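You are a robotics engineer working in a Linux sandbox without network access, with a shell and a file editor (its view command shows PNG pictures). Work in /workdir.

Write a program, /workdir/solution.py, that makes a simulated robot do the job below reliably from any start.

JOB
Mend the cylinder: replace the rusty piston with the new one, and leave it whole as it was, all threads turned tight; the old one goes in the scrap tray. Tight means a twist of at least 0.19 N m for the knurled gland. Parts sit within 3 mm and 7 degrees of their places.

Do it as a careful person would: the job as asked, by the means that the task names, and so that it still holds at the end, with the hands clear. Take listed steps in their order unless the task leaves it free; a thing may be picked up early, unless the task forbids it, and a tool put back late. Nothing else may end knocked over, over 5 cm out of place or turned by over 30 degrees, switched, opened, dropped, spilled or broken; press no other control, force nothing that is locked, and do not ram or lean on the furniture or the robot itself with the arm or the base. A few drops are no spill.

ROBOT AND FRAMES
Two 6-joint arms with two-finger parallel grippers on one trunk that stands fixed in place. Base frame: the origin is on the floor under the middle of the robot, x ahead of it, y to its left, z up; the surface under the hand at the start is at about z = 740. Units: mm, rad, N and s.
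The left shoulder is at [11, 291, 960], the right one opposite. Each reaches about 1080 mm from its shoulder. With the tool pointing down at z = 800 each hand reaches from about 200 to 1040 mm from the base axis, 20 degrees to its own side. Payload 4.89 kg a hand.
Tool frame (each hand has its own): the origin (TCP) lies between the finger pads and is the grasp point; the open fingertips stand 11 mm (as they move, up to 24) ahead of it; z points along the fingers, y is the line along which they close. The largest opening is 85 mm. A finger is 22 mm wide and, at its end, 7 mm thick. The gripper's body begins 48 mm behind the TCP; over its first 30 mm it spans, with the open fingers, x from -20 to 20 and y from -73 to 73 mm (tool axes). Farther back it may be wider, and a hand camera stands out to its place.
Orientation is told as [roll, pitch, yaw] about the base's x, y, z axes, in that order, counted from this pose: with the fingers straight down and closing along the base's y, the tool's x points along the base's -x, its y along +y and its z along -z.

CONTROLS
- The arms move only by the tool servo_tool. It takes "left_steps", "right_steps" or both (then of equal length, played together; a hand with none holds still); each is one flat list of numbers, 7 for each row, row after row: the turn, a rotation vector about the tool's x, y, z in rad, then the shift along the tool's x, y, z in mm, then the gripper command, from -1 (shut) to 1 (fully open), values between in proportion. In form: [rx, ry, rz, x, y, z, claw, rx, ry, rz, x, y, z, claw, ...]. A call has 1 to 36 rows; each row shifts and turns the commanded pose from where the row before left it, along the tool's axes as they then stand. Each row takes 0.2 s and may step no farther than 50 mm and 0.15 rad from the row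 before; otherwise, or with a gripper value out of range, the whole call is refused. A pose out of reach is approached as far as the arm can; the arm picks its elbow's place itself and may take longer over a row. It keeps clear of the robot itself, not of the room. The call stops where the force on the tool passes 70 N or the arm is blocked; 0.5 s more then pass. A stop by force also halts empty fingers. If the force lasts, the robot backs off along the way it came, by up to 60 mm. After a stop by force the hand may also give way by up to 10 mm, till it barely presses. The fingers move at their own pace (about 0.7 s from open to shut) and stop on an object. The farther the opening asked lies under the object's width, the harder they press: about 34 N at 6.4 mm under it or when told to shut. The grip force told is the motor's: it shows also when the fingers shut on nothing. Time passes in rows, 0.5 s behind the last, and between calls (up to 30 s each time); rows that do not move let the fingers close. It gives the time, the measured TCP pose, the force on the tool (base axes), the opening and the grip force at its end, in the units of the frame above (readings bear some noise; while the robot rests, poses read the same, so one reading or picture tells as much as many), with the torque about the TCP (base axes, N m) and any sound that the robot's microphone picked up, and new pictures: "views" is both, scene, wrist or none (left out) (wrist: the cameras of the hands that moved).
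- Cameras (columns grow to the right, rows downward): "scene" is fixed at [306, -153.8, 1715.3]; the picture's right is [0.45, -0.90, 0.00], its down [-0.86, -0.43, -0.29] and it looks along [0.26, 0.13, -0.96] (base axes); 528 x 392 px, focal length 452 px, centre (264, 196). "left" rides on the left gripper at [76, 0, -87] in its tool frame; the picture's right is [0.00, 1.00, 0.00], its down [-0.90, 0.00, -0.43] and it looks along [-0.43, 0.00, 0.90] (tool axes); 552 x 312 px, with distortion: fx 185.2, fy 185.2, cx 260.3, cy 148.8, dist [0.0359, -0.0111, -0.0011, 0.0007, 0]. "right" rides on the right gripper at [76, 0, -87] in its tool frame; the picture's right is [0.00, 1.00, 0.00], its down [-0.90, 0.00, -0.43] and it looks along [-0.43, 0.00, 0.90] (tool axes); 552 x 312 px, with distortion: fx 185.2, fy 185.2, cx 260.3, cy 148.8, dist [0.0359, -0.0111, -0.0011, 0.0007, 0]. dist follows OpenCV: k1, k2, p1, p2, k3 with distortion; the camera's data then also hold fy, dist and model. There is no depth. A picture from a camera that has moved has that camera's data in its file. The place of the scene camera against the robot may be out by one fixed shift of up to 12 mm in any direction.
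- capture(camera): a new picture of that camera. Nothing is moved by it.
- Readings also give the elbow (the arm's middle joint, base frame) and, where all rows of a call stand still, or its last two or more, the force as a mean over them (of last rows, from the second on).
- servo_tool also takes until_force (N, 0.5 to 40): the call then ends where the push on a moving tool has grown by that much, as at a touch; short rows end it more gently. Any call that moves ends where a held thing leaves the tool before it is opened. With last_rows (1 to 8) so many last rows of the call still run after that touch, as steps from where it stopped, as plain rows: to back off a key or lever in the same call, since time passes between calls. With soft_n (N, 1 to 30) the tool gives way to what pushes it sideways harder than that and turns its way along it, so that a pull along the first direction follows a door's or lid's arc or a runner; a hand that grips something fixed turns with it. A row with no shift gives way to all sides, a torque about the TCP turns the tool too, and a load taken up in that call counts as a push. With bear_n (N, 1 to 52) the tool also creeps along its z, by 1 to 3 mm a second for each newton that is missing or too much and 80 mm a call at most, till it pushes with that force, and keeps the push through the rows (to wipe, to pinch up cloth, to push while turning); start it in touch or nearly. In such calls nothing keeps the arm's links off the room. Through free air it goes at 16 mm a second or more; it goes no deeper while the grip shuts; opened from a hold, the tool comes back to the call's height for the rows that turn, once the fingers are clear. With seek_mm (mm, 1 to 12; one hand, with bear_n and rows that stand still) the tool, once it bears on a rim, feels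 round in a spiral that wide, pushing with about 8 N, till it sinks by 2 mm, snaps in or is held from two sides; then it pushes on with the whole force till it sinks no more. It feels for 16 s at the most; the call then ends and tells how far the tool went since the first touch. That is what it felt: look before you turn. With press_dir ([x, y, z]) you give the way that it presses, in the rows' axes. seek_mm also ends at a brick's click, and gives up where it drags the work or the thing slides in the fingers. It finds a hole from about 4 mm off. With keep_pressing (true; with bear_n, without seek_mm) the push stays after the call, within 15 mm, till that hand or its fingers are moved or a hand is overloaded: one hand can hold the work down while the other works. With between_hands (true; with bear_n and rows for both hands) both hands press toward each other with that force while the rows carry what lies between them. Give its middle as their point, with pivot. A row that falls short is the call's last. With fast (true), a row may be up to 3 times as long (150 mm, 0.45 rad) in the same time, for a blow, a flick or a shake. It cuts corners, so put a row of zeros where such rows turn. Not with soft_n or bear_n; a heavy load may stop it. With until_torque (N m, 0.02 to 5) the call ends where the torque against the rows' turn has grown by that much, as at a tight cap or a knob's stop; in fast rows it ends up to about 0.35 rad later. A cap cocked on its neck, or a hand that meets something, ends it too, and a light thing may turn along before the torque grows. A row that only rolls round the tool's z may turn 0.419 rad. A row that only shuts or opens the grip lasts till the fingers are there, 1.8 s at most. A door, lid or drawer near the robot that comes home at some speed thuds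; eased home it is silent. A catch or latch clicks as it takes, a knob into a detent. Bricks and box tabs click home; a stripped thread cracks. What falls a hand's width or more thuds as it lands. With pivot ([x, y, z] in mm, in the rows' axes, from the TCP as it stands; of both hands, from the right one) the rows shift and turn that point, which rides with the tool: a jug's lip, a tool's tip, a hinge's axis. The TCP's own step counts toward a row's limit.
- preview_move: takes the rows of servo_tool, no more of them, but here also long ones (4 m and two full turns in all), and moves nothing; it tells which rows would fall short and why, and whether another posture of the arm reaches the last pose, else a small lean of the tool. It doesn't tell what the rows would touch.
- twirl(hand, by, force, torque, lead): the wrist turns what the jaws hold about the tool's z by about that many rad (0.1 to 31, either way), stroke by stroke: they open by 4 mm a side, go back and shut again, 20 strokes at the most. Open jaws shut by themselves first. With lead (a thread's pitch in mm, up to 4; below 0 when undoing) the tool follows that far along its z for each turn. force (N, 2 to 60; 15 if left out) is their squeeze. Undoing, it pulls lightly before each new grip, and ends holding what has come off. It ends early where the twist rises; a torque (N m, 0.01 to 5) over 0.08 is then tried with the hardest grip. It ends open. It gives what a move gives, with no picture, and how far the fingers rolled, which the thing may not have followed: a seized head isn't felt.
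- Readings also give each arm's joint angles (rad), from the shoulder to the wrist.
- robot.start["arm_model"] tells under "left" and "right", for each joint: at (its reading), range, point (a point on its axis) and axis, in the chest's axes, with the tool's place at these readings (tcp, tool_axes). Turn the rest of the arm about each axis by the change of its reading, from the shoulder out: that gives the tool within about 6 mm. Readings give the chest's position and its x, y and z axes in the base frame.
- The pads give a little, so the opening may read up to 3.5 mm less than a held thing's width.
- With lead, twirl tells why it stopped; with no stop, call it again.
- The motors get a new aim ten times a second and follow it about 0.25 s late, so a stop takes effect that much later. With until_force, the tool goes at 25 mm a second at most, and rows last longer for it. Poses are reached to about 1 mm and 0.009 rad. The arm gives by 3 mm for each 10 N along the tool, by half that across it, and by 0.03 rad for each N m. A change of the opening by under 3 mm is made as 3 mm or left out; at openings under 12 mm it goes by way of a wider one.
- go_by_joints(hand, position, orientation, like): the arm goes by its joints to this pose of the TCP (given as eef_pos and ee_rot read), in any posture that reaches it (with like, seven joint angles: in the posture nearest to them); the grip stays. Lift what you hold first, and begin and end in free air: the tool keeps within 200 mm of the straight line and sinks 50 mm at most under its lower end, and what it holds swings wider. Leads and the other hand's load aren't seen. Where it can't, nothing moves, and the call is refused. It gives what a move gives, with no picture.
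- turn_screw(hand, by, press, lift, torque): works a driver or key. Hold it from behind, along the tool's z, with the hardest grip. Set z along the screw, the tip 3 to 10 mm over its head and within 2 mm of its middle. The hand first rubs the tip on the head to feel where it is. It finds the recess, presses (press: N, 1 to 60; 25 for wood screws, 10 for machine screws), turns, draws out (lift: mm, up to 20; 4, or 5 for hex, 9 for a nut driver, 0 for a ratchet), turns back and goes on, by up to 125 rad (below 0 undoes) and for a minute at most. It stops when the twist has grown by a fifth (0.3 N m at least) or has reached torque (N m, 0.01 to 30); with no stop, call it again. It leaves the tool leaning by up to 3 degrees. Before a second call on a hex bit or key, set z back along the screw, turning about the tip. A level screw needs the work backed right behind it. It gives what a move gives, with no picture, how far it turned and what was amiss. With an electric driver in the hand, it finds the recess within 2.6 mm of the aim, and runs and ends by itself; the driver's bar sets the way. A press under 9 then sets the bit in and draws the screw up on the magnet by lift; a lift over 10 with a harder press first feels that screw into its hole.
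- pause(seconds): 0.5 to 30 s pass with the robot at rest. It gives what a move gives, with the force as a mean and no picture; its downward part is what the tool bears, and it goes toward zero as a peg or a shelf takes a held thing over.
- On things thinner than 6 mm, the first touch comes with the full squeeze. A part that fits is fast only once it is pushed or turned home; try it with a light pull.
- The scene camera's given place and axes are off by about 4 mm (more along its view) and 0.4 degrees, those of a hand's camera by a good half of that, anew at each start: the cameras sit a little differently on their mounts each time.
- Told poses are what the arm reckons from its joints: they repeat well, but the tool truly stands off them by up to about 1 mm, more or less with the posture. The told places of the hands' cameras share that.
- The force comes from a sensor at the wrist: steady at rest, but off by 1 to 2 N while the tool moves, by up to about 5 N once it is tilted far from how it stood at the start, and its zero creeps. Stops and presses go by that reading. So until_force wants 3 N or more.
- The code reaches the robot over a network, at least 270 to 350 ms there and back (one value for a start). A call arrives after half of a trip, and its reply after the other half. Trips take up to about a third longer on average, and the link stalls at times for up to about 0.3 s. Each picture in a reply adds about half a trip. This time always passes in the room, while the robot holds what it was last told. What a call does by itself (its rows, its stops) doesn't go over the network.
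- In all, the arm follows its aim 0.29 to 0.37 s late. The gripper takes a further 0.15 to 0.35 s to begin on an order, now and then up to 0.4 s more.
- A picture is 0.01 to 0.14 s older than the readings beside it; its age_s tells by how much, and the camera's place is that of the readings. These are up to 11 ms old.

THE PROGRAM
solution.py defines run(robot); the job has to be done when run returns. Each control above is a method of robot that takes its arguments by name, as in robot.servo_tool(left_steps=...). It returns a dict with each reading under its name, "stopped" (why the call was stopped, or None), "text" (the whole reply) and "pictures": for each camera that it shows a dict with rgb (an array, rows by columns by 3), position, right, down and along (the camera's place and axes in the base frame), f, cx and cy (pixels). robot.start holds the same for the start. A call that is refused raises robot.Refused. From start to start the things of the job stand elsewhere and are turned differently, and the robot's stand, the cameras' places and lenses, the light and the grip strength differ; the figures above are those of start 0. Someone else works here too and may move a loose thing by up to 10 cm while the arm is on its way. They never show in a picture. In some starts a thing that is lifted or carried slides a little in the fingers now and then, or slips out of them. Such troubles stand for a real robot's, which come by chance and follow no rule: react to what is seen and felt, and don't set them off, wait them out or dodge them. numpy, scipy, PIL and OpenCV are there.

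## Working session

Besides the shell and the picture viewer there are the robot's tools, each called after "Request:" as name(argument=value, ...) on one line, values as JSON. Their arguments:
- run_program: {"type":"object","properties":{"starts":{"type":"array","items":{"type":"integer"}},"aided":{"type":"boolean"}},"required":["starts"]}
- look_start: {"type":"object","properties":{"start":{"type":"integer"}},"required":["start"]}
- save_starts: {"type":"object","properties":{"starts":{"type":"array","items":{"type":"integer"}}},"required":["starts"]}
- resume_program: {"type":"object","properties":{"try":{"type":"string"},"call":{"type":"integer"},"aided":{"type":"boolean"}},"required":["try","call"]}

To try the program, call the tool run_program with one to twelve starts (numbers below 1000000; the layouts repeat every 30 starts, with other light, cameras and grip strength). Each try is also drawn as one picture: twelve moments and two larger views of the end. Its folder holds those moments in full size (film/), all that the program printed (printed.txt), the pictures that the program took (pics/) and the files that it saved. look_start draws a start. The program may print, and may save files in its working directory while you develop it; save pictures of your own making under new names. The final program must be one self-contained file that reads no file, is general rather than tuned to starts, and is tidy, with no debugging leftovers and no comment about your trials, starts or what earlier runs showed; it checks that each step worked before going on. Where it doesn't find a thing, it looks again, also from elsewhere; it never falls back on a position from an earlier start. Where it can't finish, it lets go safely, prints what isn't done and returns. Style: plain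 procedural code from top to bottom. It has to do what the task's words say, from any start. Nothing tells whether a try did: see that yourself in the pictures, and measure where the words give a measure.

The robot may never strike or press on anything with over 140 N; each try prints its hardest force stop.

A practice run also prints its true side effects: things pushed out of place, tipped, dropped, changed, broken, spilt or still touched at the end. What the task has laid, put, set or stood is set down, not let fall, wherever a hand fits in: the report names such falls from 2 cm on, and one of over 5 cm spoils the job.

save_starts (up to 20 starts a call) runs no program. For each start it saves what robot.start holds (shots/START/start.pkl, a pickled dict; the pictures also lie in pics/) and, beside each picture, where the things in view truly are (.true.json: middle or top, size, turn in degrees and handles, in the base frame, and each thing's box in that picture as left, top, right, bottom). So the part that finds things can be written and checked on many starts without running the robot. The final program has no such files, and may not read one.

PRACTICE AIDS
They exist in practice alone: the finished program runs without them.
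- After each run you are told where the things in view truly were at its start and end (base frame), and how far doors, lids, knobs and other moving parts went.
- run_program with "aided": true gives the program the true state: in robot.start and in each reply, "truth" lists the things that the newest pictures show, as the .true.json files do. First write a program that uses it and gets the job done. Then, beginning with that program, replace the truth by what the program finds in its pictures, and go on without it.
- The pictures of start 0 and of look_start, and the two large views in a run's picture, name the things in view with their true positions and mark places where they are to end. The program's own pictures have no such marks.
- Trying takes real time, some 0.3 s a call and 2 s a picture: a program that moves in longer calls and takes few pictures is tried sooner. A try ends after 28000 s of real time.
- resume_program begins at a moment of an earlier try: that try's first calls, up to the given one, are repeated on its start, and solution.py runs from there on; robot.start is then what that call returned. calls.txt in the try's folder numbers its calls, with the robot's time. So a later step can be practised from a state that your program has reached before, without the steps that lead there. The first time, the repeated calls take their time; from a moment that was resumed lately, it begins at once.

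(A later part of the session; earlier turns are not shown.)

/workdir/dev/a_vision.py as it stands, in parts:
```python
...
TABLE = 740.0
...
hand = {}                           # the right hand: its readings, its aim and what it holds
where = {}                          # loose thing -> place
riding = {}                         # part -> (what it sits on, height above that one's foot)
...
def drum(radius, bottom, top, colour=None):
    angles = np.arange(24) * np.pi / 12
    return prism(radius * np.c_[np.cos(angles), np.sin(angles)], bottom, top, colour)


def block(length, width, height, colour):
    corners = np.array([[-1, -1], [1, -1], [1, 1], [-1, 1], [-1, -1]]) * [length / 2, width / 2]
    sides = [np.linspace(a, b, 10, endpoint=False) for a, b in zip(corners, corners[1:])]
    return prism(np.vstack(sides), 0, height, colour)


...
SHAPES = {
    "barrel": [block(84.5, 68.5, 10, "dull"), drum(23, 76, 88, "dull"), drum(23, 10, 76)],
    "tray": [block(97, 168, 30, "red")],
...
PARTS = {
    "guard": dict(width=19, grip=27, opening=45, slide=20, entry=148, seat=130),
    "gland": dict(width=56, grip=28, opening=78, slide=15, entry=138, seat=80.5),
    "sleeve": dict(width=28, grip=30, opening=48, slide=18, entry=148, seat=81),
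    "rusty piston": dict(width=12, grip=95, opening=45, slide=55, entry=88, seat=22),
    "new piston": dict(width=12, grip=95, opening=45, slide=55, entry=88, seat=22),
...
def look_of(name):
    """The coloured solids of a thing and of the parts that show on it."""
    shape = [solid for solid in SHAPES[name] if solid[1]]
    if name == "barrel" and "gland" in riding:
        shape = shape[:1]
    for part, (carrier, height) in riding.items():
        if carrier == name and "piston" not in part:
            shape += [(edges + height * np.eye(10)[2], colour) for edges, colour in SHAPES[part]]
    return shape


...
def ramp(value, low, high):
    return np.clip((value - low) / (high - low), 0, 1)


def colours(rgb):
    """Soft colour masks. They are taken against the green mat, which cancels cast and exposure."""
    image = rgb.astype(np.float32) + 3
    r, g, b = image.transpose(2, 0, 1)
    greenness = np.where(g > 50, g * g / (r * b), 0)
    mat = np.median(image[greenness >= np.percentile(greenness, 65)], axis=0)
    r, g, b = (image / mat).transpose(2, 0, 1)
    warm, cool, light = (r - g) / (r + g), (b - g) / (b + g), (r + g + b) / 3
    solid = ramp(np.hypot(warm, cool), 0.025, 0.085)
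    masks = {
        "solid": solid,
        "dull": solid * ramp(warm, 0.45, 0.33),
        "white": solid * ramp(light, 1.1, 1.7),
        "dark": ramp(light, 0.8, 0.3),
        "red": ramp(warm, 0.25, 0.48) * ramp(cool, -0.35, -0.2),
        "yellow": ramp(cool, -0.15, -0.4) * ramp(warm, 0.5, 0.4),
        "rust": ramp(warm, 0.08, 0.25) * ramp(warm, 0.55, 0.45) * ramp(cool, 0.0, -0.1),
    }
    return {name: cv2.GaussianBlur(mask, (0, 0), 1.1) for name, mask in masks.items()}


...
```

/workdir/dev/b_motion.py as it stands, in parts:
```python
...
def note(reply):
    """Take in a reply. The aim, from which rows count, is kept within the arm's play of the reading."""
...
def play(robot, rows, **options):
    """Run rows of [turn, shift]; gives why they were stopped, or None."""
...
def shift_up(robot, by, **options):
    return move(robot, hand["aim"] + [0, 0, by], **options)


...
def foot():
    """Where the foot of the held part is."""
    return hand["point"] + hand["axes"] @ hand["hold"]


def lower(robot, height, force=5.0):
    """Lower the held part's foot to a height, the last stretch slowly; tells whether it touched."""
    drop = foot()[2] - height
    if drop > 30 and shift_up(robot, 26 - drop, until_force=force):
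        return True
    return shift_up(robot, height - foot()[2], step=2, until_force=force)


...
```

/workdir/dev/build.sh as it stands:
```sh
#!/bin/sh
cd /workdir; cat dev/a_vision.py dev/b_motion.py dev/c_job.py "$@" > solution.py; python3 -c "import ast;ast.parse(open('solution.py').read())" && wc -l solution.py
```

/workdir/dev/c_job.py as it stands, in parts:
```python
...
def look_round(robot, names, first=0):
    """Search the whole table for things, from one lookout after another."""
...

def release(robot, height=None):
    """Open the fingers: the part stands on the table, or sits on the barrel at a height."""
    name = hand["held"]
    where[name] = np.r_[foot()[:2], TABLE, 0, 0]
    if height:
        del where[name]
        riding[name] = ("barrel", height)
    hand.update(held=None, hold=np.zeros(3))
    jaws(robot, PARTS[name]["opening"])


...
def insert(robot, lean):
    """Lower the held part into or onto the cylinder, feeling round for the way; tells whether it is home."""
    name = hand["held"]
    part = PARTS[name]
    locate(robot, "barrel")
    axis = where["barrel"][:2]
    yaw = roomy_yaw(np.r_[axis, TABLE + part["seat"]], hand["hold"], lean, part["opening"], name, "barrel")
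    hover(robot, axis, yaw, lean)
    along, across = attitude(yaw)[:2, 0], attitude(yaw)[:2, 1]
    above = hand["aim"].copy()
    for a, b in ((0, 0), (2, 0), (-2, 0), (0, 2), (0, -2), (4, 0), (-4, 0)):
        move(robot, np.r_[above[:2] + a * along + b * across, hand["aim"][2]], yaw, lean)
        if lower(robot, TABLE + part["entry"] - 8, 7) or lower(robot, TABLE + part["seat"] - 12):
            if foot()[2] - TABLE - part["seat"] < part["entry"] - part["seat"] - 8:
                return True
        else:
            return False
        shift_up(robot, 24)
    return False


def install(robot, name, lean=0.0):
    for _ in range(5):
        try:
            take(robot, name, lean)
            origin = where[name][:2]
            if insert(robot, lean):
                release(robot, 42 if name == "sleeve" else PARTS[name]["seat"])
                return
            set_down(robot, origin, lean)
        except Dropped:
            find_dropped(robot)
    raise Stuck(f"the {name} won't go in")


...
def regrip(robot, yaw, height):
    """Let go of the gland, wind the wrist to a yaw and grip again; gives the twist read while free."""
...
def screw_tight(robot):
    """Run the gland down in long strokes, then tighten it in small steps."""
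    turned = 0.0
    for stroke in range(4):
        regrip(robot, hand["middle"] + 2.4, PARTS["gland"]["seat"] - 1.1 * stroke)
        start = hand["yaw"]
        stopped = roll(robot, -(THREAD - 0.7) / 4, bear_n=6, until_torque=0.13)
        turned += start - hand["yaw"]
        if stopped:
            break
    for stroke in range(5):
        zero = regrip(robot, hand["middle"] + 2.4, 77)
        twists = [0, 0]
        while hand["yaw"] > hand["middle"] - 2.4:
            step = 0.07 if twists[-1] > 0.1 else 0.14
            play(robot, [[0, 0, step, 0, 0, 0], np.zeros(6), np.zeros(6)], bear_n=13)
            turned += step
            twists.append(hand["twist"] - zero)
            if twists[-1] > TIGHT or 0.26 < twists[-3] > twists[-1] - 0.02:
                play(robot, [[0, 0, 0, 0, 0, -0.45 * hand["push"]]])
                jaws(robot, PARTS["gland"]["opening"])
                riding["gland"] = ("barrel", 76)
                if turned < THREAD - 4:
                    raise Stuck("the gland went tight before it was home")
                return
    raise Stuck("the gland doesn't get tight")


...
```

View /workdir/m1.png

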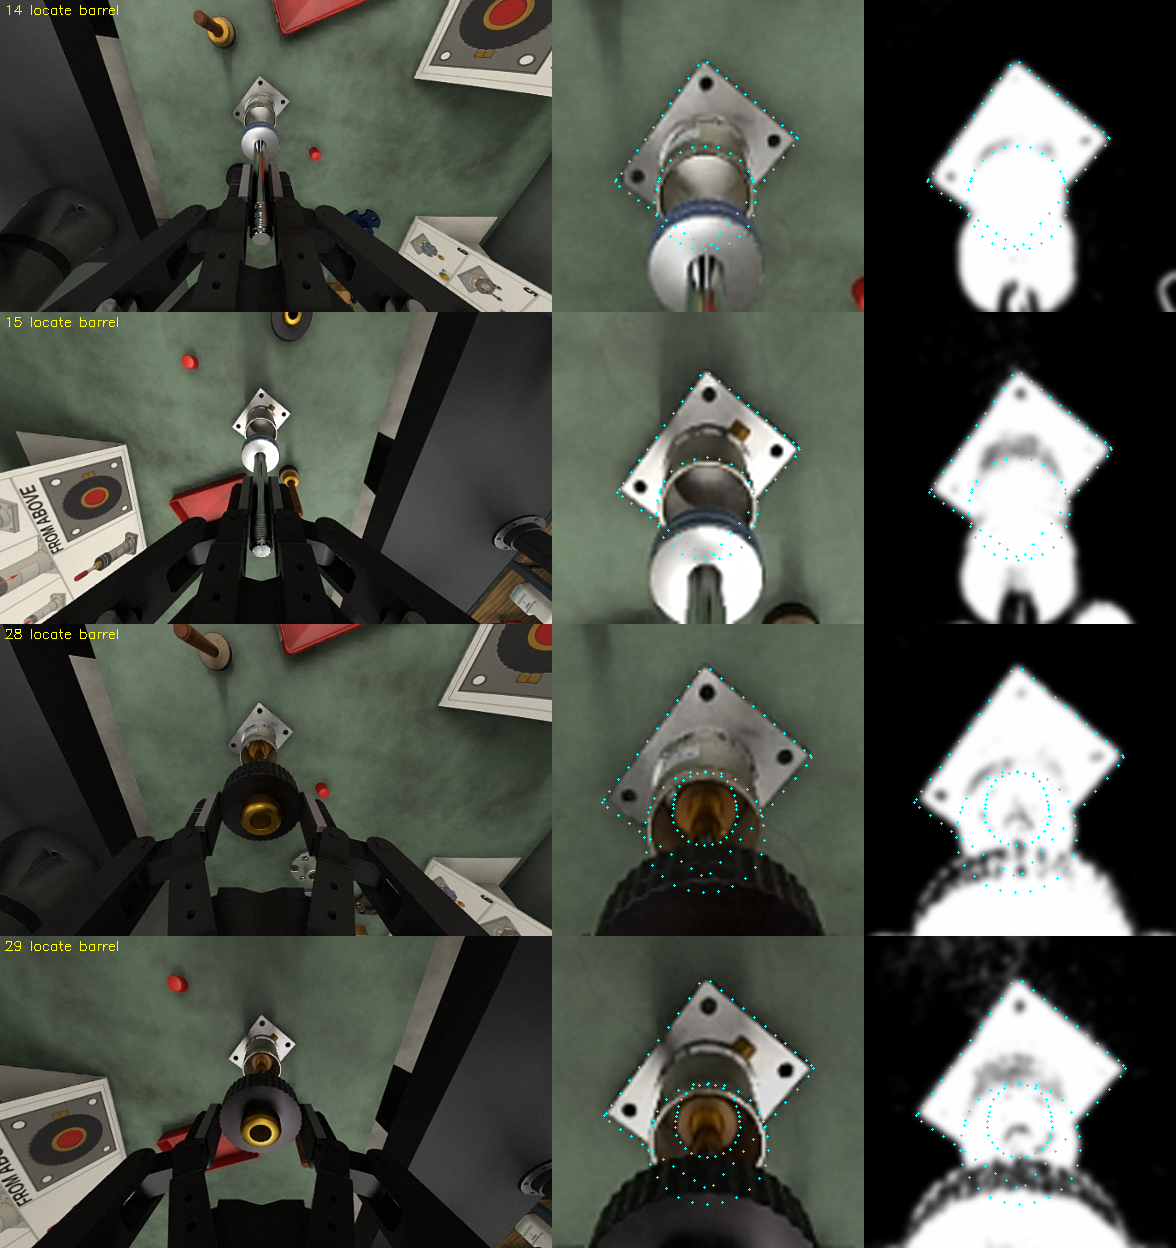

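View /workdir/m0.png

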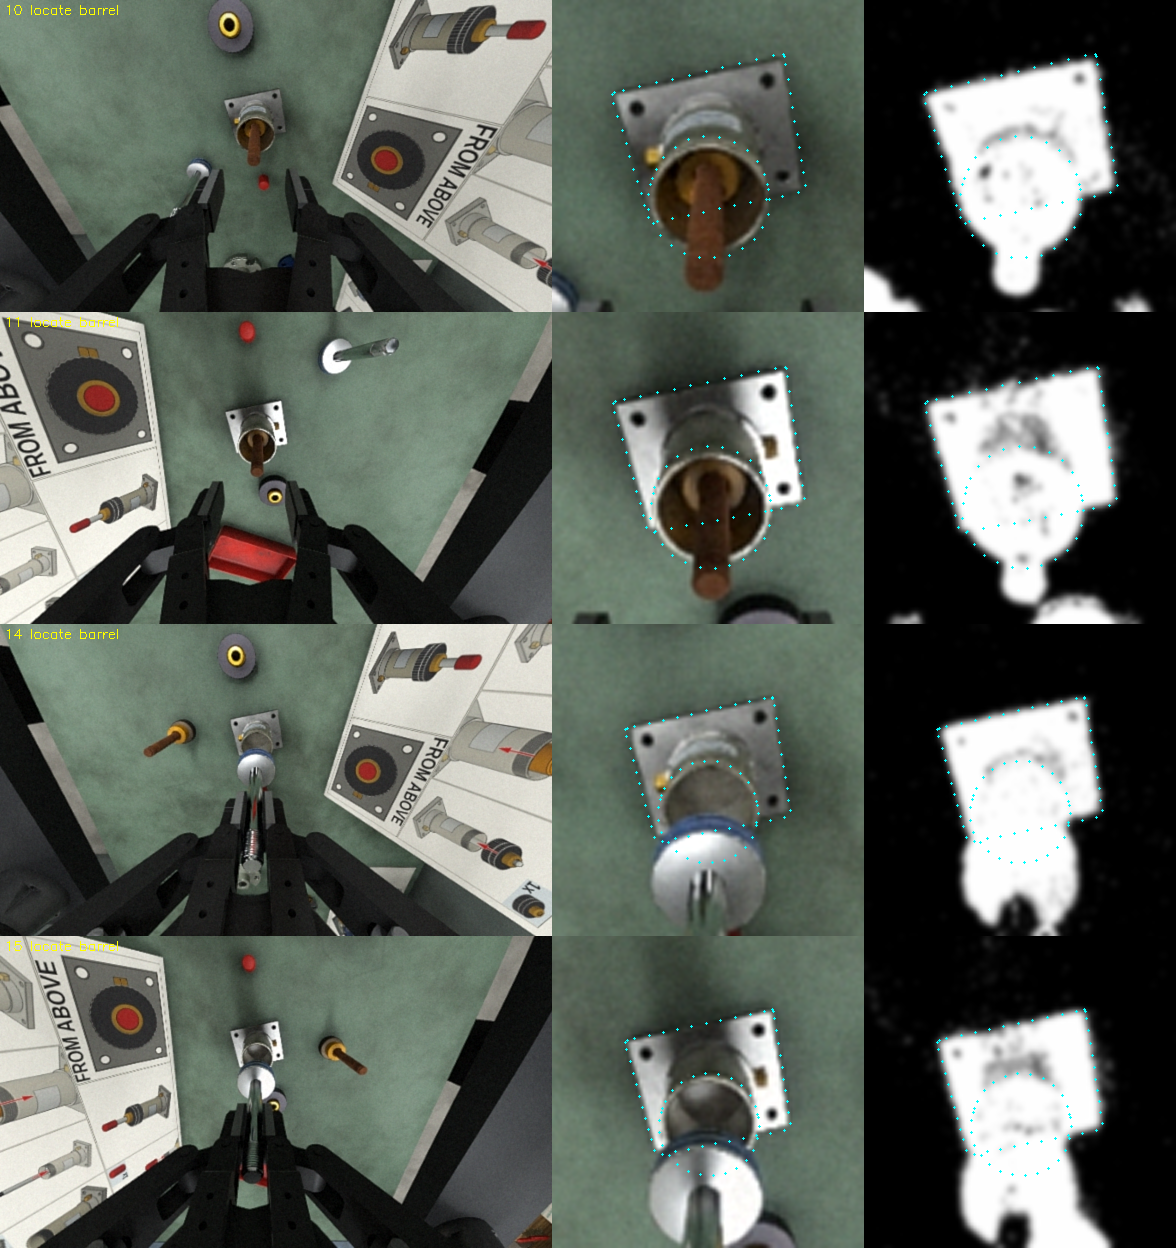

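```bash
cd /workdir && python3 - <<'E'
import re
a=open('dev/a_vision.py').read()
a=a.replace('''"barrel": [block(84.5, 68.5, 10, "dull"), drum(23, 76, 88, "dull"), drum(23, 10, 76)],''','''"barrel": [block(84.5, 68.5, 10, "dull"), drum(23, 10, 88)],''')
a=a.replace('''    if name == "barrel" and "gland" in riding:
        shape = shape[:1]
''','')
a=a.replace('''        "solid": solid,
''','''        "solid": solid,
''').replace('''        "dark": ramp(light, 0.8, 0.3),
''','')
open('dev/a_vision.py','w').write(a)
c=open('dev/c_job.py').read()
c=c.replace('''def release(robot, height=None):
    """Open the fingers: the part stands on the table, or sits on the barrel at a height."""
    name = hand["held"]
    where[name] = np.r_[foot()[:2], TABLE, 0, 0]
    if height:
        del where[name]
        riding[name] = ("barrel", height)
''','''def release(robot, seat=None):
    """Open the fingers: the part stands on the table, or rides on a seat."""
    name = hand["held"]
    where[name] = np.r_[foot()[:2], TABLE, 0, 0]
    if seat:
        del where[name]
        riding[name] = seat
''')
c=c.replace('''release(robot, 42 if name == "sleeve" else PARTS[name]["seat"])''','''release(robot, ("new piston", 20) if name == "sleeve" else ("barrel", PARTS[name]["seat"]))''')
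c=c.replace('''        if lower(robot, TABLE + part["entry"] - 8, 7) or lower(robot, TABLE + part["seat"] - 12):
            if foot()[2] - TABLE - part["seat"] < part["entry"] - part["seat"] - 8:
                return True
        else:
            return False
''','''        if not lower(robot, TABLE + part["entry"] - 8, 7):
            lower(robot, TABLE + part["seat"] - (name != "sleeve") * 6)
        if foot()[2] < TABLE + part["entry"] - 8:
            return True
''')
open('dev/c_job.py','w').write(c)
E
dev/build.sh dev/hook.py
```

```text
716 solution.py
```

Request:
run_program(starts=[10,19,25,26], aided=true)

```text
start 10: the program ran to its end; ended at 574 s after 223 calls; force stops 0; side effects: none; picture: runs/015_start10/film.png
truly, at the start (base frame, mm): cylinder barrel middle [596.0, -78.0, 784.0], turned -118.0 degrees; new piston middle [602.0, -189.0, 803.0], turned 148.0 degrees; thread guard middle [596.0, -78.0, 881.0], turned -118.0 degrees; knurled gland middle [596.0, -78.0, 832.0], turned -118.0 degrees; rusty piston middle [596.0, -78.0, 825.0], turned -118.0 degrees; scrap tray top [545.0, 79.0, 744.0], turned 105.0 degrees; leaflet middle [853.0, -157.0, 873.0], turned -82.0 degrees; thick lobed hub middle [531.0, -545.0, 756.0], turned -90.0 degrees; scrap tray middle [545.0, 79.0, 755.0], turned -75.0 degrees; thin lobed hub middle [660.0, -545.0, 756.0], turned -55.0 degrees
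truly, at the end (base frame, mm): cylinder barrel middle [594.0, -78.0, 784.0], turned -118.0 degrees; new piston middle [595.0, -78.0, 825.0], turned 143.0 degrees; thread guard middle [595.0, -77.0, 881.0], turned -137.0 degrees; knurled gland middle [594.0, -78.0, 832.0], turned 41.0 degrees; rusty piston middle [553.0, 82.0, 807.0], turned -31.0 degrees; scrap tray top [545.0, 79.0, 744.0], turned 105.0 degrees; brown box inner wall middle [375.0, 548.0, 741.0], turned to 0.0 degrees (shut 90.0, open 0.0); brown box right front ear middle [481.0, 601.0, 741.0], turned to -0.0 degrees (shut 90.0, open 0.0); brown box wall top middle [375.0, 575.0, 741.0], turned to -0.0 degrees (shut 90.0, open 0.0); brown box front wall middle [375.0, 603.0, 741.0], turned to -0.0 degrees (shut 90.0, open 0.0); collar middle [564.0, 615.0, 748.0], turned -90.0 degrees; scrap tray middle [545.0, 79.0, 755.0], turned -75.0 degrees; brown box right side middle [481.0, 713.0, 741.0], turned to 0.0 degrees (shut 90.0, open 0.0); coupling spider middle [564.0, 695.0, 748.0], turned -90.0 degrees; brown box middle [375.0, 713.0, 741.0], turned 0.0 degrees
truly, parts that move: brown box inner wall turns from 90 (shut) to 0 (open) degrees: 0 at the start, 0 to 0 on the way, 0 at the end; brown box right front ear turns from 90 (shut) to 0 (open) degrees: -0 at the start, -0 to -0 on the way, -0 at the end; brown box wall top turns from 90 (shut) to 0 (open) degrees: -0 at the start, -0 to -0 on the way, -0 at the end; brown box front wall turns from 90 (shut) to 0 (open) degrees: -0 at the start, -0 to -0 on the way, -0 at the end; brown box right side turns from 90 (shut) to 0 (open) degrees: 0 at the start, 0 to 0 on the way, 0 at the end; brown box left front ear turns from 90 (shut)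 to 0 (open) degrees: -0 at the start, -0 to -0 on the way, -0 at the end

start 19: the program ran to its end; ended at 635 s after 247 calls; force stops 0; side effects: none; picture: runs/015_start19/film.png
truly, at the start (base frame, mm): cylinder barrel middle [659.0, -34.0, 784.0], turned -154.0 degrees; new piston middle [548.0, -137.0, 803.0], turned 70.0 degrees; thread guard middle [659.0, -34.0, 881.0], turned -154.0 degrees; knurled gland middle [659.0, -34.0, 832.0], turned -154.0 degrees; rusty piston middle [659.0, -34.0, 825.0], turned -154.0 degrees; scrap tray top [569.0, 149.0, 744.0], turned 94.0 degrees; scrap tray middle [569.0, 149.0, 755.0], turned -86.0 degrees; leaflet middle [850.0, -7.0, 873.0], turned -91.0 degrees; thick lobed hub middle [531.0, -445.0, 756.0], turned -90.0 degrees
truly, at the end (base frame, mm): cylinder barrel middle [657.0, -35.0, 784.0], turned -153.0 degrees; new piston middle [657.0, -35.0, 825.0], turned 77.0 degrees; thread guard middle [657.0, -35.0, 881.0], turned -154.0 degrees; knurled gland middle [657.0, -35.0, 832.0], turned -19.0 degrees; rusty piston middle [573.0, 148.0, 807.0], turned -72.0 degrees; scrap tray top [569.0, 149.0, 744.0], turned 94.0 degrees; brown box inner wall middle [375.0, 648.0, 741.0], turned to 0.0 degrees (shut 90.0, open 0.0); brown box wall top middle [375.0, 675.0, 741.0], turned to -0.0 degrees (shut 90.0, open 0.0); brown box right front ear middle [481.0, 701.0, 741.0], turned to -0.0 degrees (shut 90.0, open 0.0); brown box front wall middle [375.0, 703.0, 741.0], turned to -0.0 degrees (shut 90.0, open 0.0); collar middle [564.0, 715.0, 748.0], turned -90.0 degrees; scrap tray middle [569.0, 149.0, 755.0], turned -86.0 degrees
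truly, parts that move: brown box inner wall turns from 90 (shut) to 0 (open) degrees: 0 at the start, 0 to 0 on the way, 0 at the end; brown box wall top turns from 90 (shut) to 0 (open) degrees: -0 at the start, -0 to -0 on the way, -0 at the end; brown box right front ear turns from 90 (shut) to 0 (open) degrees: -0 at the start, -0 to -0 on the way, -0 at the end; brown box front wall turns from 90 (shut) to 0 (open) degrees: -0 at the start, -0 to -0 on the way, -0 at the end

start 25: the program ran to its end; ended at 619 s after 242 calls; force stops 0; side effects: none; picture: runs/015_start25/film.png
truly, at the start (base frame, mm): cylinder barrel middle [693.0, -83.0, 784.0], turned -109.0 degrees; new piston middle [524.0, -99.0, 803.0], turned 152.0 degrees; thread guard middle [693.0, -83.0, 881.0], turned -109.0 degrees; knurled gland middle [693.0, -83.0, 832.0], turned -109.0 degrees; rusty piston middle [693.0, -83.0, 825.0], turned -109.0 degrees; scrap tray top [626.0, 105.0, 744.0], turned 69.0 degrees; scrap tray middle [626.0, 105.0, 755.0], turned -111.0 degrees; thick lobed hub middle [581.0, -495.0, 756.0], turned -90.0 degrees; thin lobed hub middle [710.0, -495.0, 756.0], turned -55.0 degrees; leaflet middle [862.0, -161.0, 873.0], turned -91.0 degrees
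truly, at the end (base frame, mm): cylinder barrel middle [692.0, -83.0, 784.0], turned -108.0 degrees; new piston middle [692.0, -83.0, 825.0], turned 142.0 degrees; thread guard middle [692.0, -83.0, 881.0], turned -67.0 degrees; knurled gland middle [692.0, -83.0, 832.0], turned 42.0 degrees; rusty piston middle [627.0, 104.0, 807.0], turned -24.0 degrees; scrap tray top [626.0, 105.0, 744.0], turned 69.0 degrees; brown box inner wall middle [425.0, 598.0, 741.0], turned to 0.0 degrees (shut 90.0, open 0.0); brown box wall top middle [425.0, 625.0, 741.0], turned to -0.0 degrees (shut 90.0, open 0.0); brown box front wall middle [425.0, 653.0, 741.0], turned to -0.0 degrees (shut 90.0, open 0.0); brown box right front ear middle [531.0, 651.0, 741.0], turned to -0.0 degrees (shut 90.0, open 0.0); brown box left front ear middle [319.0, 651.0, 741.0], turned to -0.0 degrees (shut 90.0, open 0.0); collar middle [614.0, 665.0, 748.0], turned -90.0 degrees; scrap tray middle [626.0, 105.0, 755.0], turned -111.0 degrees
truly, parts that move: brown box inner wall turns from 90 (shut) to 0 (open) degrees: 0 at the start, 0 to 0 on the way, 0 at the end; brown box wall top turns from 90 (shut) to 0 (open) degrees: -0 at the start, -0 to -0 on the way, -0 at the end; brown box front wall turns from 90 (shut) to 0 (open) degrees: -0 at the start, -0 to -0 on the way, -0 at the end; brown box right front ear turns from 90 (shut) to 0 (open) degrees: -0 at the start, -0 to -0 on the way, -0 at the end; brown box left front ear turns from 90 (shut) to 0 (open) degrees: -0 at the start, -0 to -0 on the way, -0 at the end

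start 26: the program ran to its end; ended at 575 s after 232 calls; force stops 0; side effects: none; picture: runs/015_start26/film.png
truly, at the start (base frame, mm): cylinder barrel middle [710.0, -41.0, 784.0], turned -113.0 degrees; new piston middle [611.0, -7.0, 803.0], turned -110.0 degrees; thread guard middle [710.0, -41.0, 881.0], turned -113.0 degrees; knurled gland middle [710.0, -41.0, 832.0], turned -113.0 degrees; rusty piston middle [710.0, -41.0, 825.0], turned -113.0 degrees; scrap tray top [650.0, 307.0, 744.0], turned 84.0 degrees; scrap tray middle [650.0, 307.0, 755.0], turned -96.0 degrees; thick lobed hub middle [631.0, -345.0, 756.0], turned -90.0 degrees
truly, at the end (base frame, mm): cylinder barrel middle [709.0, -40.0, 784.0], turned -114.0 degrees; new piston middle [710.0, -40.0, 825.0], turned -119.0 degrees; thread guard middle [709.0, -39.0, 881.0], turned -112.0 degrees; knurled gland middle [709.0, -40.0, 832.0], turned 42.0 degrees; rusty piston middle [652.0, 315.0, 807.0], turned -19.0 degrees; scrap tray top [650.0, 307.0, 744.0], turned 84.0 degrees; brown box inner wall middle [475.0, 748.0, 741.0], turned to 0.0 degrees (shut 90.0, open 0.0)
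truly, parts that move: brown box inner wall turns from 90 (shut) to 0 (open) degrees: 0 at the start, 0 to 0 on the way, 0 at the end
```

```bash
cd /workdir && cp solution.py dev/sol_015.py && sed -n '/install gland/,$p' runs/015_start19/log.txt | cut -c1-170; for s in 10 25 26; do echo == $s; grep -n "HEARD\|INHAND\|sight\|slipped\|Not done" runs/015_start$s/log.txt | cut -c1-150; grep "bear_n': 13" runs/015_start$s/log.txt | tail -5 | cut -c1-150; done; cat runs/015_start19/printed.txt | head; ls runs/015_start19
```

```text
 394.4 #151 install gland
 394.4 #151   take gland 0.00
 394.4 #151     locate gland
                -> [464.3 -70.  740. ] yaw 0 err [0.3 1. ] tyaw -23.0 tilt 0
              -> hold [ 0.   0.  27.7] yaw 0.00 op 56.0
 419.1 #159   insert 0.00
 419.1 #159     locate barrel
                -> [657.3 -35.1 740. ] yaw 28 err [ 0.3 -0.1] tyaw -152.0 tilt 0
                . stopped in row {'until_force': 5.0} p [657.1 -35.1 848.5] foot 80.8 yaw 0.00 push -3.3 twist -0.03 op 56.0
              -> True
 447.5 #171 screw_tight
              .  {'bear_n': 6, 'until_torque': 0.13} p [656.9 -34.5 848.7] foot 108.7 yaw -1.72 push 5.2 twist 0.04 op 56.0
              .  {'bear_n': 6, 'until_torque': 0.13} p [657.2 -34.8 845.8] foot 105.8 yaw -1.72 push 4.9 twist 0.04 op 55.2
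              .  {'bear_n': 6, 'until_torque': 0.13} p [657.1 -34.7 844.7] foot 104.7 yaw -1.72 push 5.7 twist 0.05 op 56.0
              .  {'bear_n': 6, 'until_torque': 0.13} p [657.2 -34.8 844. ] foot 104.0 yaw -1.72 push 5.0 twist 0.04 op 55.6
              .  {'bear_n': 13} p [657.  -35.  844.1] foot 104.1 yaw 2.64 push 13.0 twist 0.05 op 56.0
              .  {'bear_n': 13} p [657.1 -35.4 844. ] foot 104.0 yaw 2.50 push 13.0 twist 0.05 op 56.0
              .  {'bear_n': 13} p [657.2 -35.4 843.8] foot 103.8 yaw 2.36 push 13.2 twist 0.06 op 56.0
              .  {'bear_n': 13} p [657.2 -35.4 843.8] foot 103.8 yaw 2.23 push 12.8 twist 0.17 op 56.0
              .  {'bear_n': 13} p [657.2 -35.3 843.5] foot 103.5 yaw 2.16 push 12.7 twist 0.18 op 56.0
              .  {'bear_n': 13} p [657.  -35.3 842.6] foot 102.6 yaw 2.09 push 11.2 twist 0.17 op 55.6
              .  {'bear_n': 13} p [657.3 -35.3 841.7] foot 101.7 yaw 2.02 push 13.2 twist 0.23 op 55.6
              .  {'bear_n': 13} p [657.3 -35.3 841.7] foot 101.7 yaw 1.95 push 13.2 twist 0.30 op 55.6
              .  {'bear_n': 13} p [657.3 -35.3 841.6] foot 101.6 yaw 1.88 push 13.5 twist 0.35 op 55.6
 532.5 #209 install guard
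 532.5 #209   take guard 0.00
 532.5 #209     locate guard
                -> [535.9 -10.2 740. ] yaw 0 err [ 0.9 -0.2] tyaw -154.0 tilt 0
              -> hold [-1.  -0.  27.2] yaw -0.00 op 18.9
 558.7 #217   insert 0.00
 558.7 #217     locate barrel
                  sight barrel pic 33 [658.1 -38.2 740.    0.5   0. ] 0.39
                  sight barrel pic 34 [656.9 -31.1 740.    0.5   0. ] 0.39
                -> [657.5 -34.7 740. ] yaw 27 err [0.5 0.3] tyaw -153.0 tilt 0
                . stopped in row {'until_force': 5.0} p [655.9 -34.5 897.4] foot 130.2 yaw 0.00 push -0.2 twist 0.01 op 18.9
              -> True
 585.2 #228 scrap rusty piston
 585.2 #228   take rusty piston 0.52
 585.2 #228     locate rusty piston
                -> [ 660.6 -235.   740. ] yaw 0 err [ 0.6 -0. ] tyaw -120.0 tilt 0
              -> hold [42.9  0.  85.7] yaw 0.00 op 12.0
              . stopped in row {'until_force': 5.0} p [569.7 144.6 839.4] foot 3.7 yaw 0.84 push -1.7 twist -0.07 op 12.0
END 634.1
== 10
8:                  sight barrel pic 3 [599.  -81.4 740.    1.1   0. ] 0.37
9:                  sight barrel pic 4 [593.4 -73.5 740.    1.1   0. ] 0.37
16:                sight barrel pic 5 [598.9 -82.9 740.    1.1   0. ] 0.35
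17:                sight barrel pic 6 [593.  -72.8 740.    1.1   0. ] 0.37
28:                sight barrel pic 7 [601.  -73.9 740.    1.1   0. ] 0.37
32:                  sight barrel pic 8 [598.1 -82.5 740.    1.1   0. ] 0.33
33:                  sight barrel pic 9 [592.6 -72.4 740.    1.1   0. ] 0.37
54:           INHAND new piston [-0.6 -0.2 -5.2] tilt 0
96:                  sight barrel pic 27 [596.9 -82.7 740.    1.1   0. ] 0.35
97:                  sight barrel pic 28 [591.6 -72.1 740.    1.1   0. ] 0.36
106:              sight tray pic 31 [547.2  85.7 740.    1.8   0. ] 0.42
              .  {'bear_n': 13} p [594.8 -77.6 841.8] foot 101.8 yaw 2.34 push 12.5 twist 0.11 op 55.6
              .  {'bear_n': 13} p [594.9 -77.5 841.4] foot 101.4 yaw 2.20 push 12.3 twist 0.22 op 55.6
              .  {'bear_n': 13} p [595.  -77.7 840.5] foot 100.5 yaw 2.13 push 12.5 twist 0.26 op 55.6
              .  {'bear_n': 13} p [595.  -77.6 840. ] foot 100.0 yaw 2.06 push 14.1 twist 0.32 op 55.6
              .  {'bear_n': 13} p [595.  -77.7 840. ] foot 100.0 yaw 1.99 push 14.3 twist 0.37 op 55.6
== 25
5:                sight barrel pic 5 [689.2 -82.3 740.    1.1   0. ] 0.40
9:                  sight barrel pic 6 [691.8 -82.1 740.    1.1   0. ] 0.38
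10:                  sight barrel pic 7 [694.1 -83.1 740.    1.1   0. ] 0.35
17:                sight barrel pic 8 [691.6 -83.1 740.    1.3   0. ] 0.35
18:                sight barrel pic 9 [693.6 -82.2 740.    1.2   0. ] 0.37
29:                sight barrel pic 10 [690.2 -81.3 740.    1.2   0. ] 0.31
33:                  sight barrel pic 11 [690.8 -82.4 740.    1.2   0. ] 0.36
34:                  sight barrel pic 12 [693.1 -81.4 740.    1.3   0. ] 0.37
72:                  sight gland pic 26 [535.3  13.1 740.    0.    0. ] 0.55
73:                  sight gland pic 27 [536.8  16.1 740.    0.    0. ] 0.39
99:                  sight barrel pic 34 [691.5 -83.  740.    1.3   0. ] 0.37
100:                  sight barrel pic 35 [693.1 -81.9 740.    1.3   0. ] 0.35
              .  {'bear_n': 13} p [692.5 -82.9 840.6] foot 100.6 yaw 2.42 push 11.9 twist 0.06 op 55.2
              .  {'bear_n': 13} p [692.5 -82.9 840.4] foot 100.4 yaw 2.28 push 11.9 twist 0.14 op 55.2
              .  {'bear_n': 13} p [692.7 -83.  840.1] foot 100.1 yaw 2.21 push 12.3 twist 0.23 op 55.2
              .  {'bear_n': 13} p [692.6 -82.8 839.7] foot 99.7 yaw 2.14 push 14.3 twist 0.28 op 55.2
              .  {'bear_n': 13} p [692.6 -82.8 839.7] foot 99.7 yaw 2.07 push 13.7 twist 0.34 op 55.2
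== 26
5:                sight barrel pic 5 [709.7 -38.3 740.    1.2   0. ] 0.39
9:                  sight barrel pic 7 [709.2 -40.9 740.    1.2   0. ] 0.37
16:                sight barrel pic 8 [711.4 -40.6 740.    1.2   0. ] 0.41
17:                sight barrel pic 9 [709.  -40.2 740.    1.2   0. ] 0.36
28:                sight barrel pic 10 [712.8 -38.3 740.    1.2   0. ] 0.32
32:                  sight barrel pic 11 [710.9 -39.6 740.    1.2   0. ] 0.42
33:                  sight barrel pic 12 [708.6 -39.4 740.    1.2   0. ] 0.36
43:                  sight barrel pic 15 [708.2 -40.1 740.    1.2   0. ] 0.42
65:                  sight barrel pic 23 [707.8 -40.1 740.    1.2   0. ] 0.39
98:                  sight barrel pic 30 [710.3 -39.  740.    1.2   0. ] 0.40
99:                  sight barrel pic 31 [707.8 -38.7 740.    1.2   0. ] 0.36
              .  {'bear_n': 13} p [709.2 -39.7 841.6] foot 101.6 yaw 2.19 push 13.7 twist 0.16 op 56.2
              .  {'bear_n': 13} p [709.1 -39.8 841.3] foot 101.3 yaw 2.12 push 12.7 twist 0.19 op 56.2
              .  {'bear_n': 13} p [709.3 -39.9 840.2] foot 100.2 yaw 2.05 push 10.6 twist 0.21 op 56.2
              .  {'bear_n': 13} p [709.3 -39.9 839.9] foot 99.9 yaw 1.99 push 13.0 twist 0.30 op 56.2
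              .  {'bear_n': 13} p [709.9 -39.4 839.9] foot 99.9 yaw 1.92 push 12.3 twist 0.33 op 56.2
calls.txt
film
film.png
log.pkl
log.txt
pics
printed.txt
solution.py
```

View /workdir/runs/015_start19/film.png

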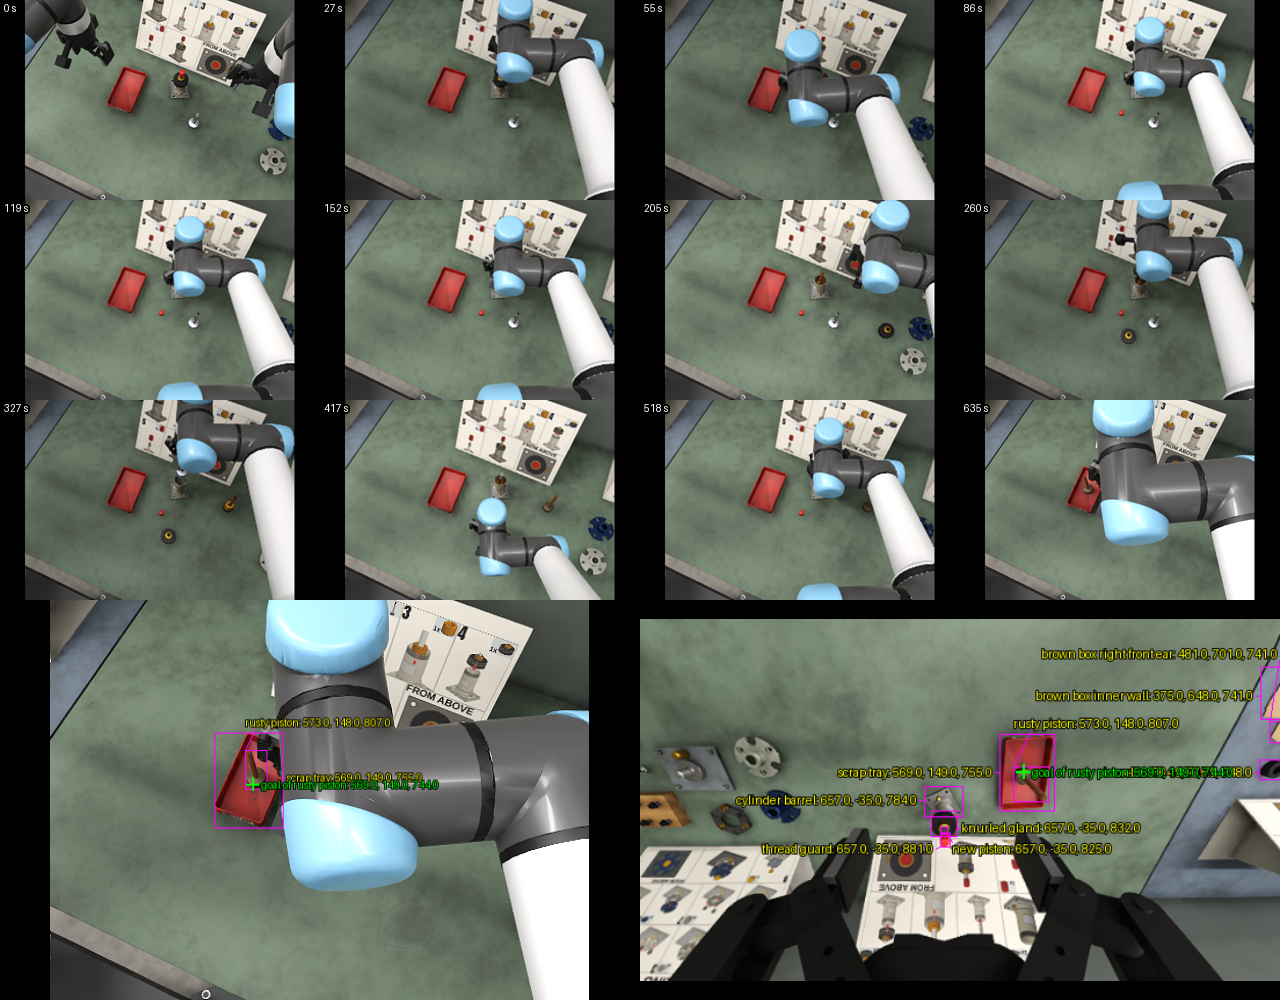

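```bash
cd /workdir && sed -n '205,213p' runs/015_start19/calls.txt | cut -c1-140; cat > dev/x1.py <<'E'


def run(robot):
    hand.clear(); hand.update(held=None, hold=np.zeros(3), jaws=78, wanted_lean=0.0)
    note(robot.start)
    where['barrel']=np.r_[hand['point'][:2],TABLE,0,0]
    shift_up(robot,10)
    zero=regrip(robot,hand['middle']-1,79)
    print('zero',zero)
    for i in range(16):
        play(robot, [[0, 0, -0.05, 0, 0, 0], np.zeros(6), np.zeros(6)], bear_n=12)
        print(i,'z %.1f yaw %.2f twist %.3f push %.1f'%(hand['point'][2],hand['yaw'],hand['twist']-zero,hand['push']))
E
dev/build.sh dev/x1.py
```

```text
205 524.7 s servo_tool
206 526.3 s servo_tool
207 527.9 s servo_tool
208 529.5 s servo_tool
209 530.7 s servo_tool
210 532.5 s servo_tool
211 534.9 s servo_tool
212 541.3 s servo_tool
213 541.6 s capture
667 solution.py
```

Request:
resume_program(try="015_start19", call=210)

```text
start 19: the program ran to its end; ended at 566 s after 20 calls; force stops 0; side effects: cyl gland is still touched; picture: runs/016_start19/film.png
truly, at the start (base frame, mm): cylinder barrel middle [659.0, -34.0, 784.0], turned -154.0 degrees; new piston middle [548.0, -137.0, 803.0], turned 70.0 degrees; thread guard middle [659.0, -34.0, 881.0], turned -154.0 degrees; knurled gland middle [659.0, -34.0, 832.0], turned -154.0 degrees; rusty piston middle [659.0, -34.0, 825.0], turned -154.0 degrees; scrap tray top [569.0, 149.0, 744.0], turned 94.0 degrees; scrap tray middle [569.0, 149.0, 755.0], turned -86.0 degrees; leaflet middle [850.0, -7.0, 873.0], turned -91.0 degrees; thick lobed hub middle [531.0, -445.0, 756.0], turned -90.0 degrees
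truly, at the end (base frame, mm): cylinder barrel middle [657.0, -35.0, 784.0], turned -152.0 degrees; new piston middle [657.0, -35.0, 825.0], turned 78.0 degrees; thread guard middle [535.0, -10.0, 751.0], turned -154.0 degrees; knurled gland middle [657.0, -35.0, 832.0], turned 25.0 degrees; rusty piston middle [660.0, -235.0, 803.0], turned -120.0 degrees; scrap tray top [569.0, 149.0, 744.0], turned 94.0 degrees; leaflet middle [850.0, -7.0, 873.0], turned -91.0 degrees; scrap tray middle [569.0, 149.0, 755.0], turned -86.0 degrees; brown box inner wall middle [375.0, 648.0, 741.0], turned to 0.0 degrees (shut 90.0, open 0.0); brown box wall top middle [375.0, 675.0, 741.0], turned to -0.0 degrees (shut 90.0, open 0.0); brown box right front ear middle [481.0, 701.0, 741.0], turned to -0.0 degrees (shut 90.0, open 0.0); thin lobed hub middle [660.0, -445.0, 756.0], turned -55.0 degrees; brown box front wall middle [375.0, 703.0, 741.0], turned to -0.0 degrees (shut 90.0, open 0.0); collar middle [564.0, 715.0, 748.0], turned -90.0 degrees; thick lobed hub middle [531.0, -445.0, 756.0], turned -90.0 degrees
truly, parts that move: brown box inner wall turns from 90 (shut) to 0 (open) degrees: 0 at the start, 0 to 0 on the way, 0 at the end; brown box wall top turns from 90 (shut) to 0 (open) degrees: -0 at the start, -0 to -0 on the way, -0 at the end; brown box right front ear turns from 90 (shut) to 0 (open) degrees: -0 at the start, -0 to -0 on the way, -0 at the end; brown box front wall turns from 90 (shut) to 0 (open) degrees: -0 at the start, -0 to -0 on the way, -0 at the end
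zero -0.01
0 z 848.1 yaw -0.57 twist -0.320 push 13.7
1 z 848.1 yaw -0.53 twist -0.310 push 11.7
2 z 848.1 yaw -0.48 twist -0.270 push 13.4
3 z 848.1 yaw -0.43 twist -0.240 push 13.2
4 z 848.1 yaw -0.38 twist -0.200 push 13.5
5 z 848.1 yaw -0.33 twist -0.160 push 13.4
6 z 848.1 yaw -0.28 twist -0.100 push 12.8
7 z 848.2 yaw -0.23 twist -0.070 push 13.0
8 z 848.2 yaw -0.18 twist -0.050 push 11.0
9 z 848.2 yaw -0.13 twist -0.040 push 10.7
10 z 848.2 yaw -0.08 twist -0.050 push 13.1
11 z 848.2 yaw -0.03 twist -0.040 push 13.1
12 z 848.2 yaw 0.02 twist -0.050 push 12.7
13 z 848.2 yaw 0.07 twist -0.040 push 10.6
14 z 848.2 yaw 0.12 twist -0.040 push 13.2
15 z 848.3 yaw 0.17 twist -0.060 push 13.2
```

```bash
cd /workdir && sed -i 's/regrip(robot, hand\["middle"\] + 2.4, 77)/regrip(robot, hand["middle"] + 2.4, 79)/' dev/c_job.py && dev/build.sh dev/hook.py
cat > dev/sum.sh <<'E'
#!/bin/sh
# summary of a batch
for d in /workdir/runs/$1_start*; do echo "== $(basename $d) $(tail -1 $d/log.txt)"; grep "HEARD\|INHAND\|slipped\|Not done\|Error\|None\|look_round.*\] [0-9]\|-> False" $d/log.txt | cut -c1-130 | sed 's/  */ /g'; grep "bear_n': 13" $d/log.txt | tail -1 | sed 's/  */ /g'; done
E
chmod +x dev/sum.sh
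```

```text
716 solution.py
```

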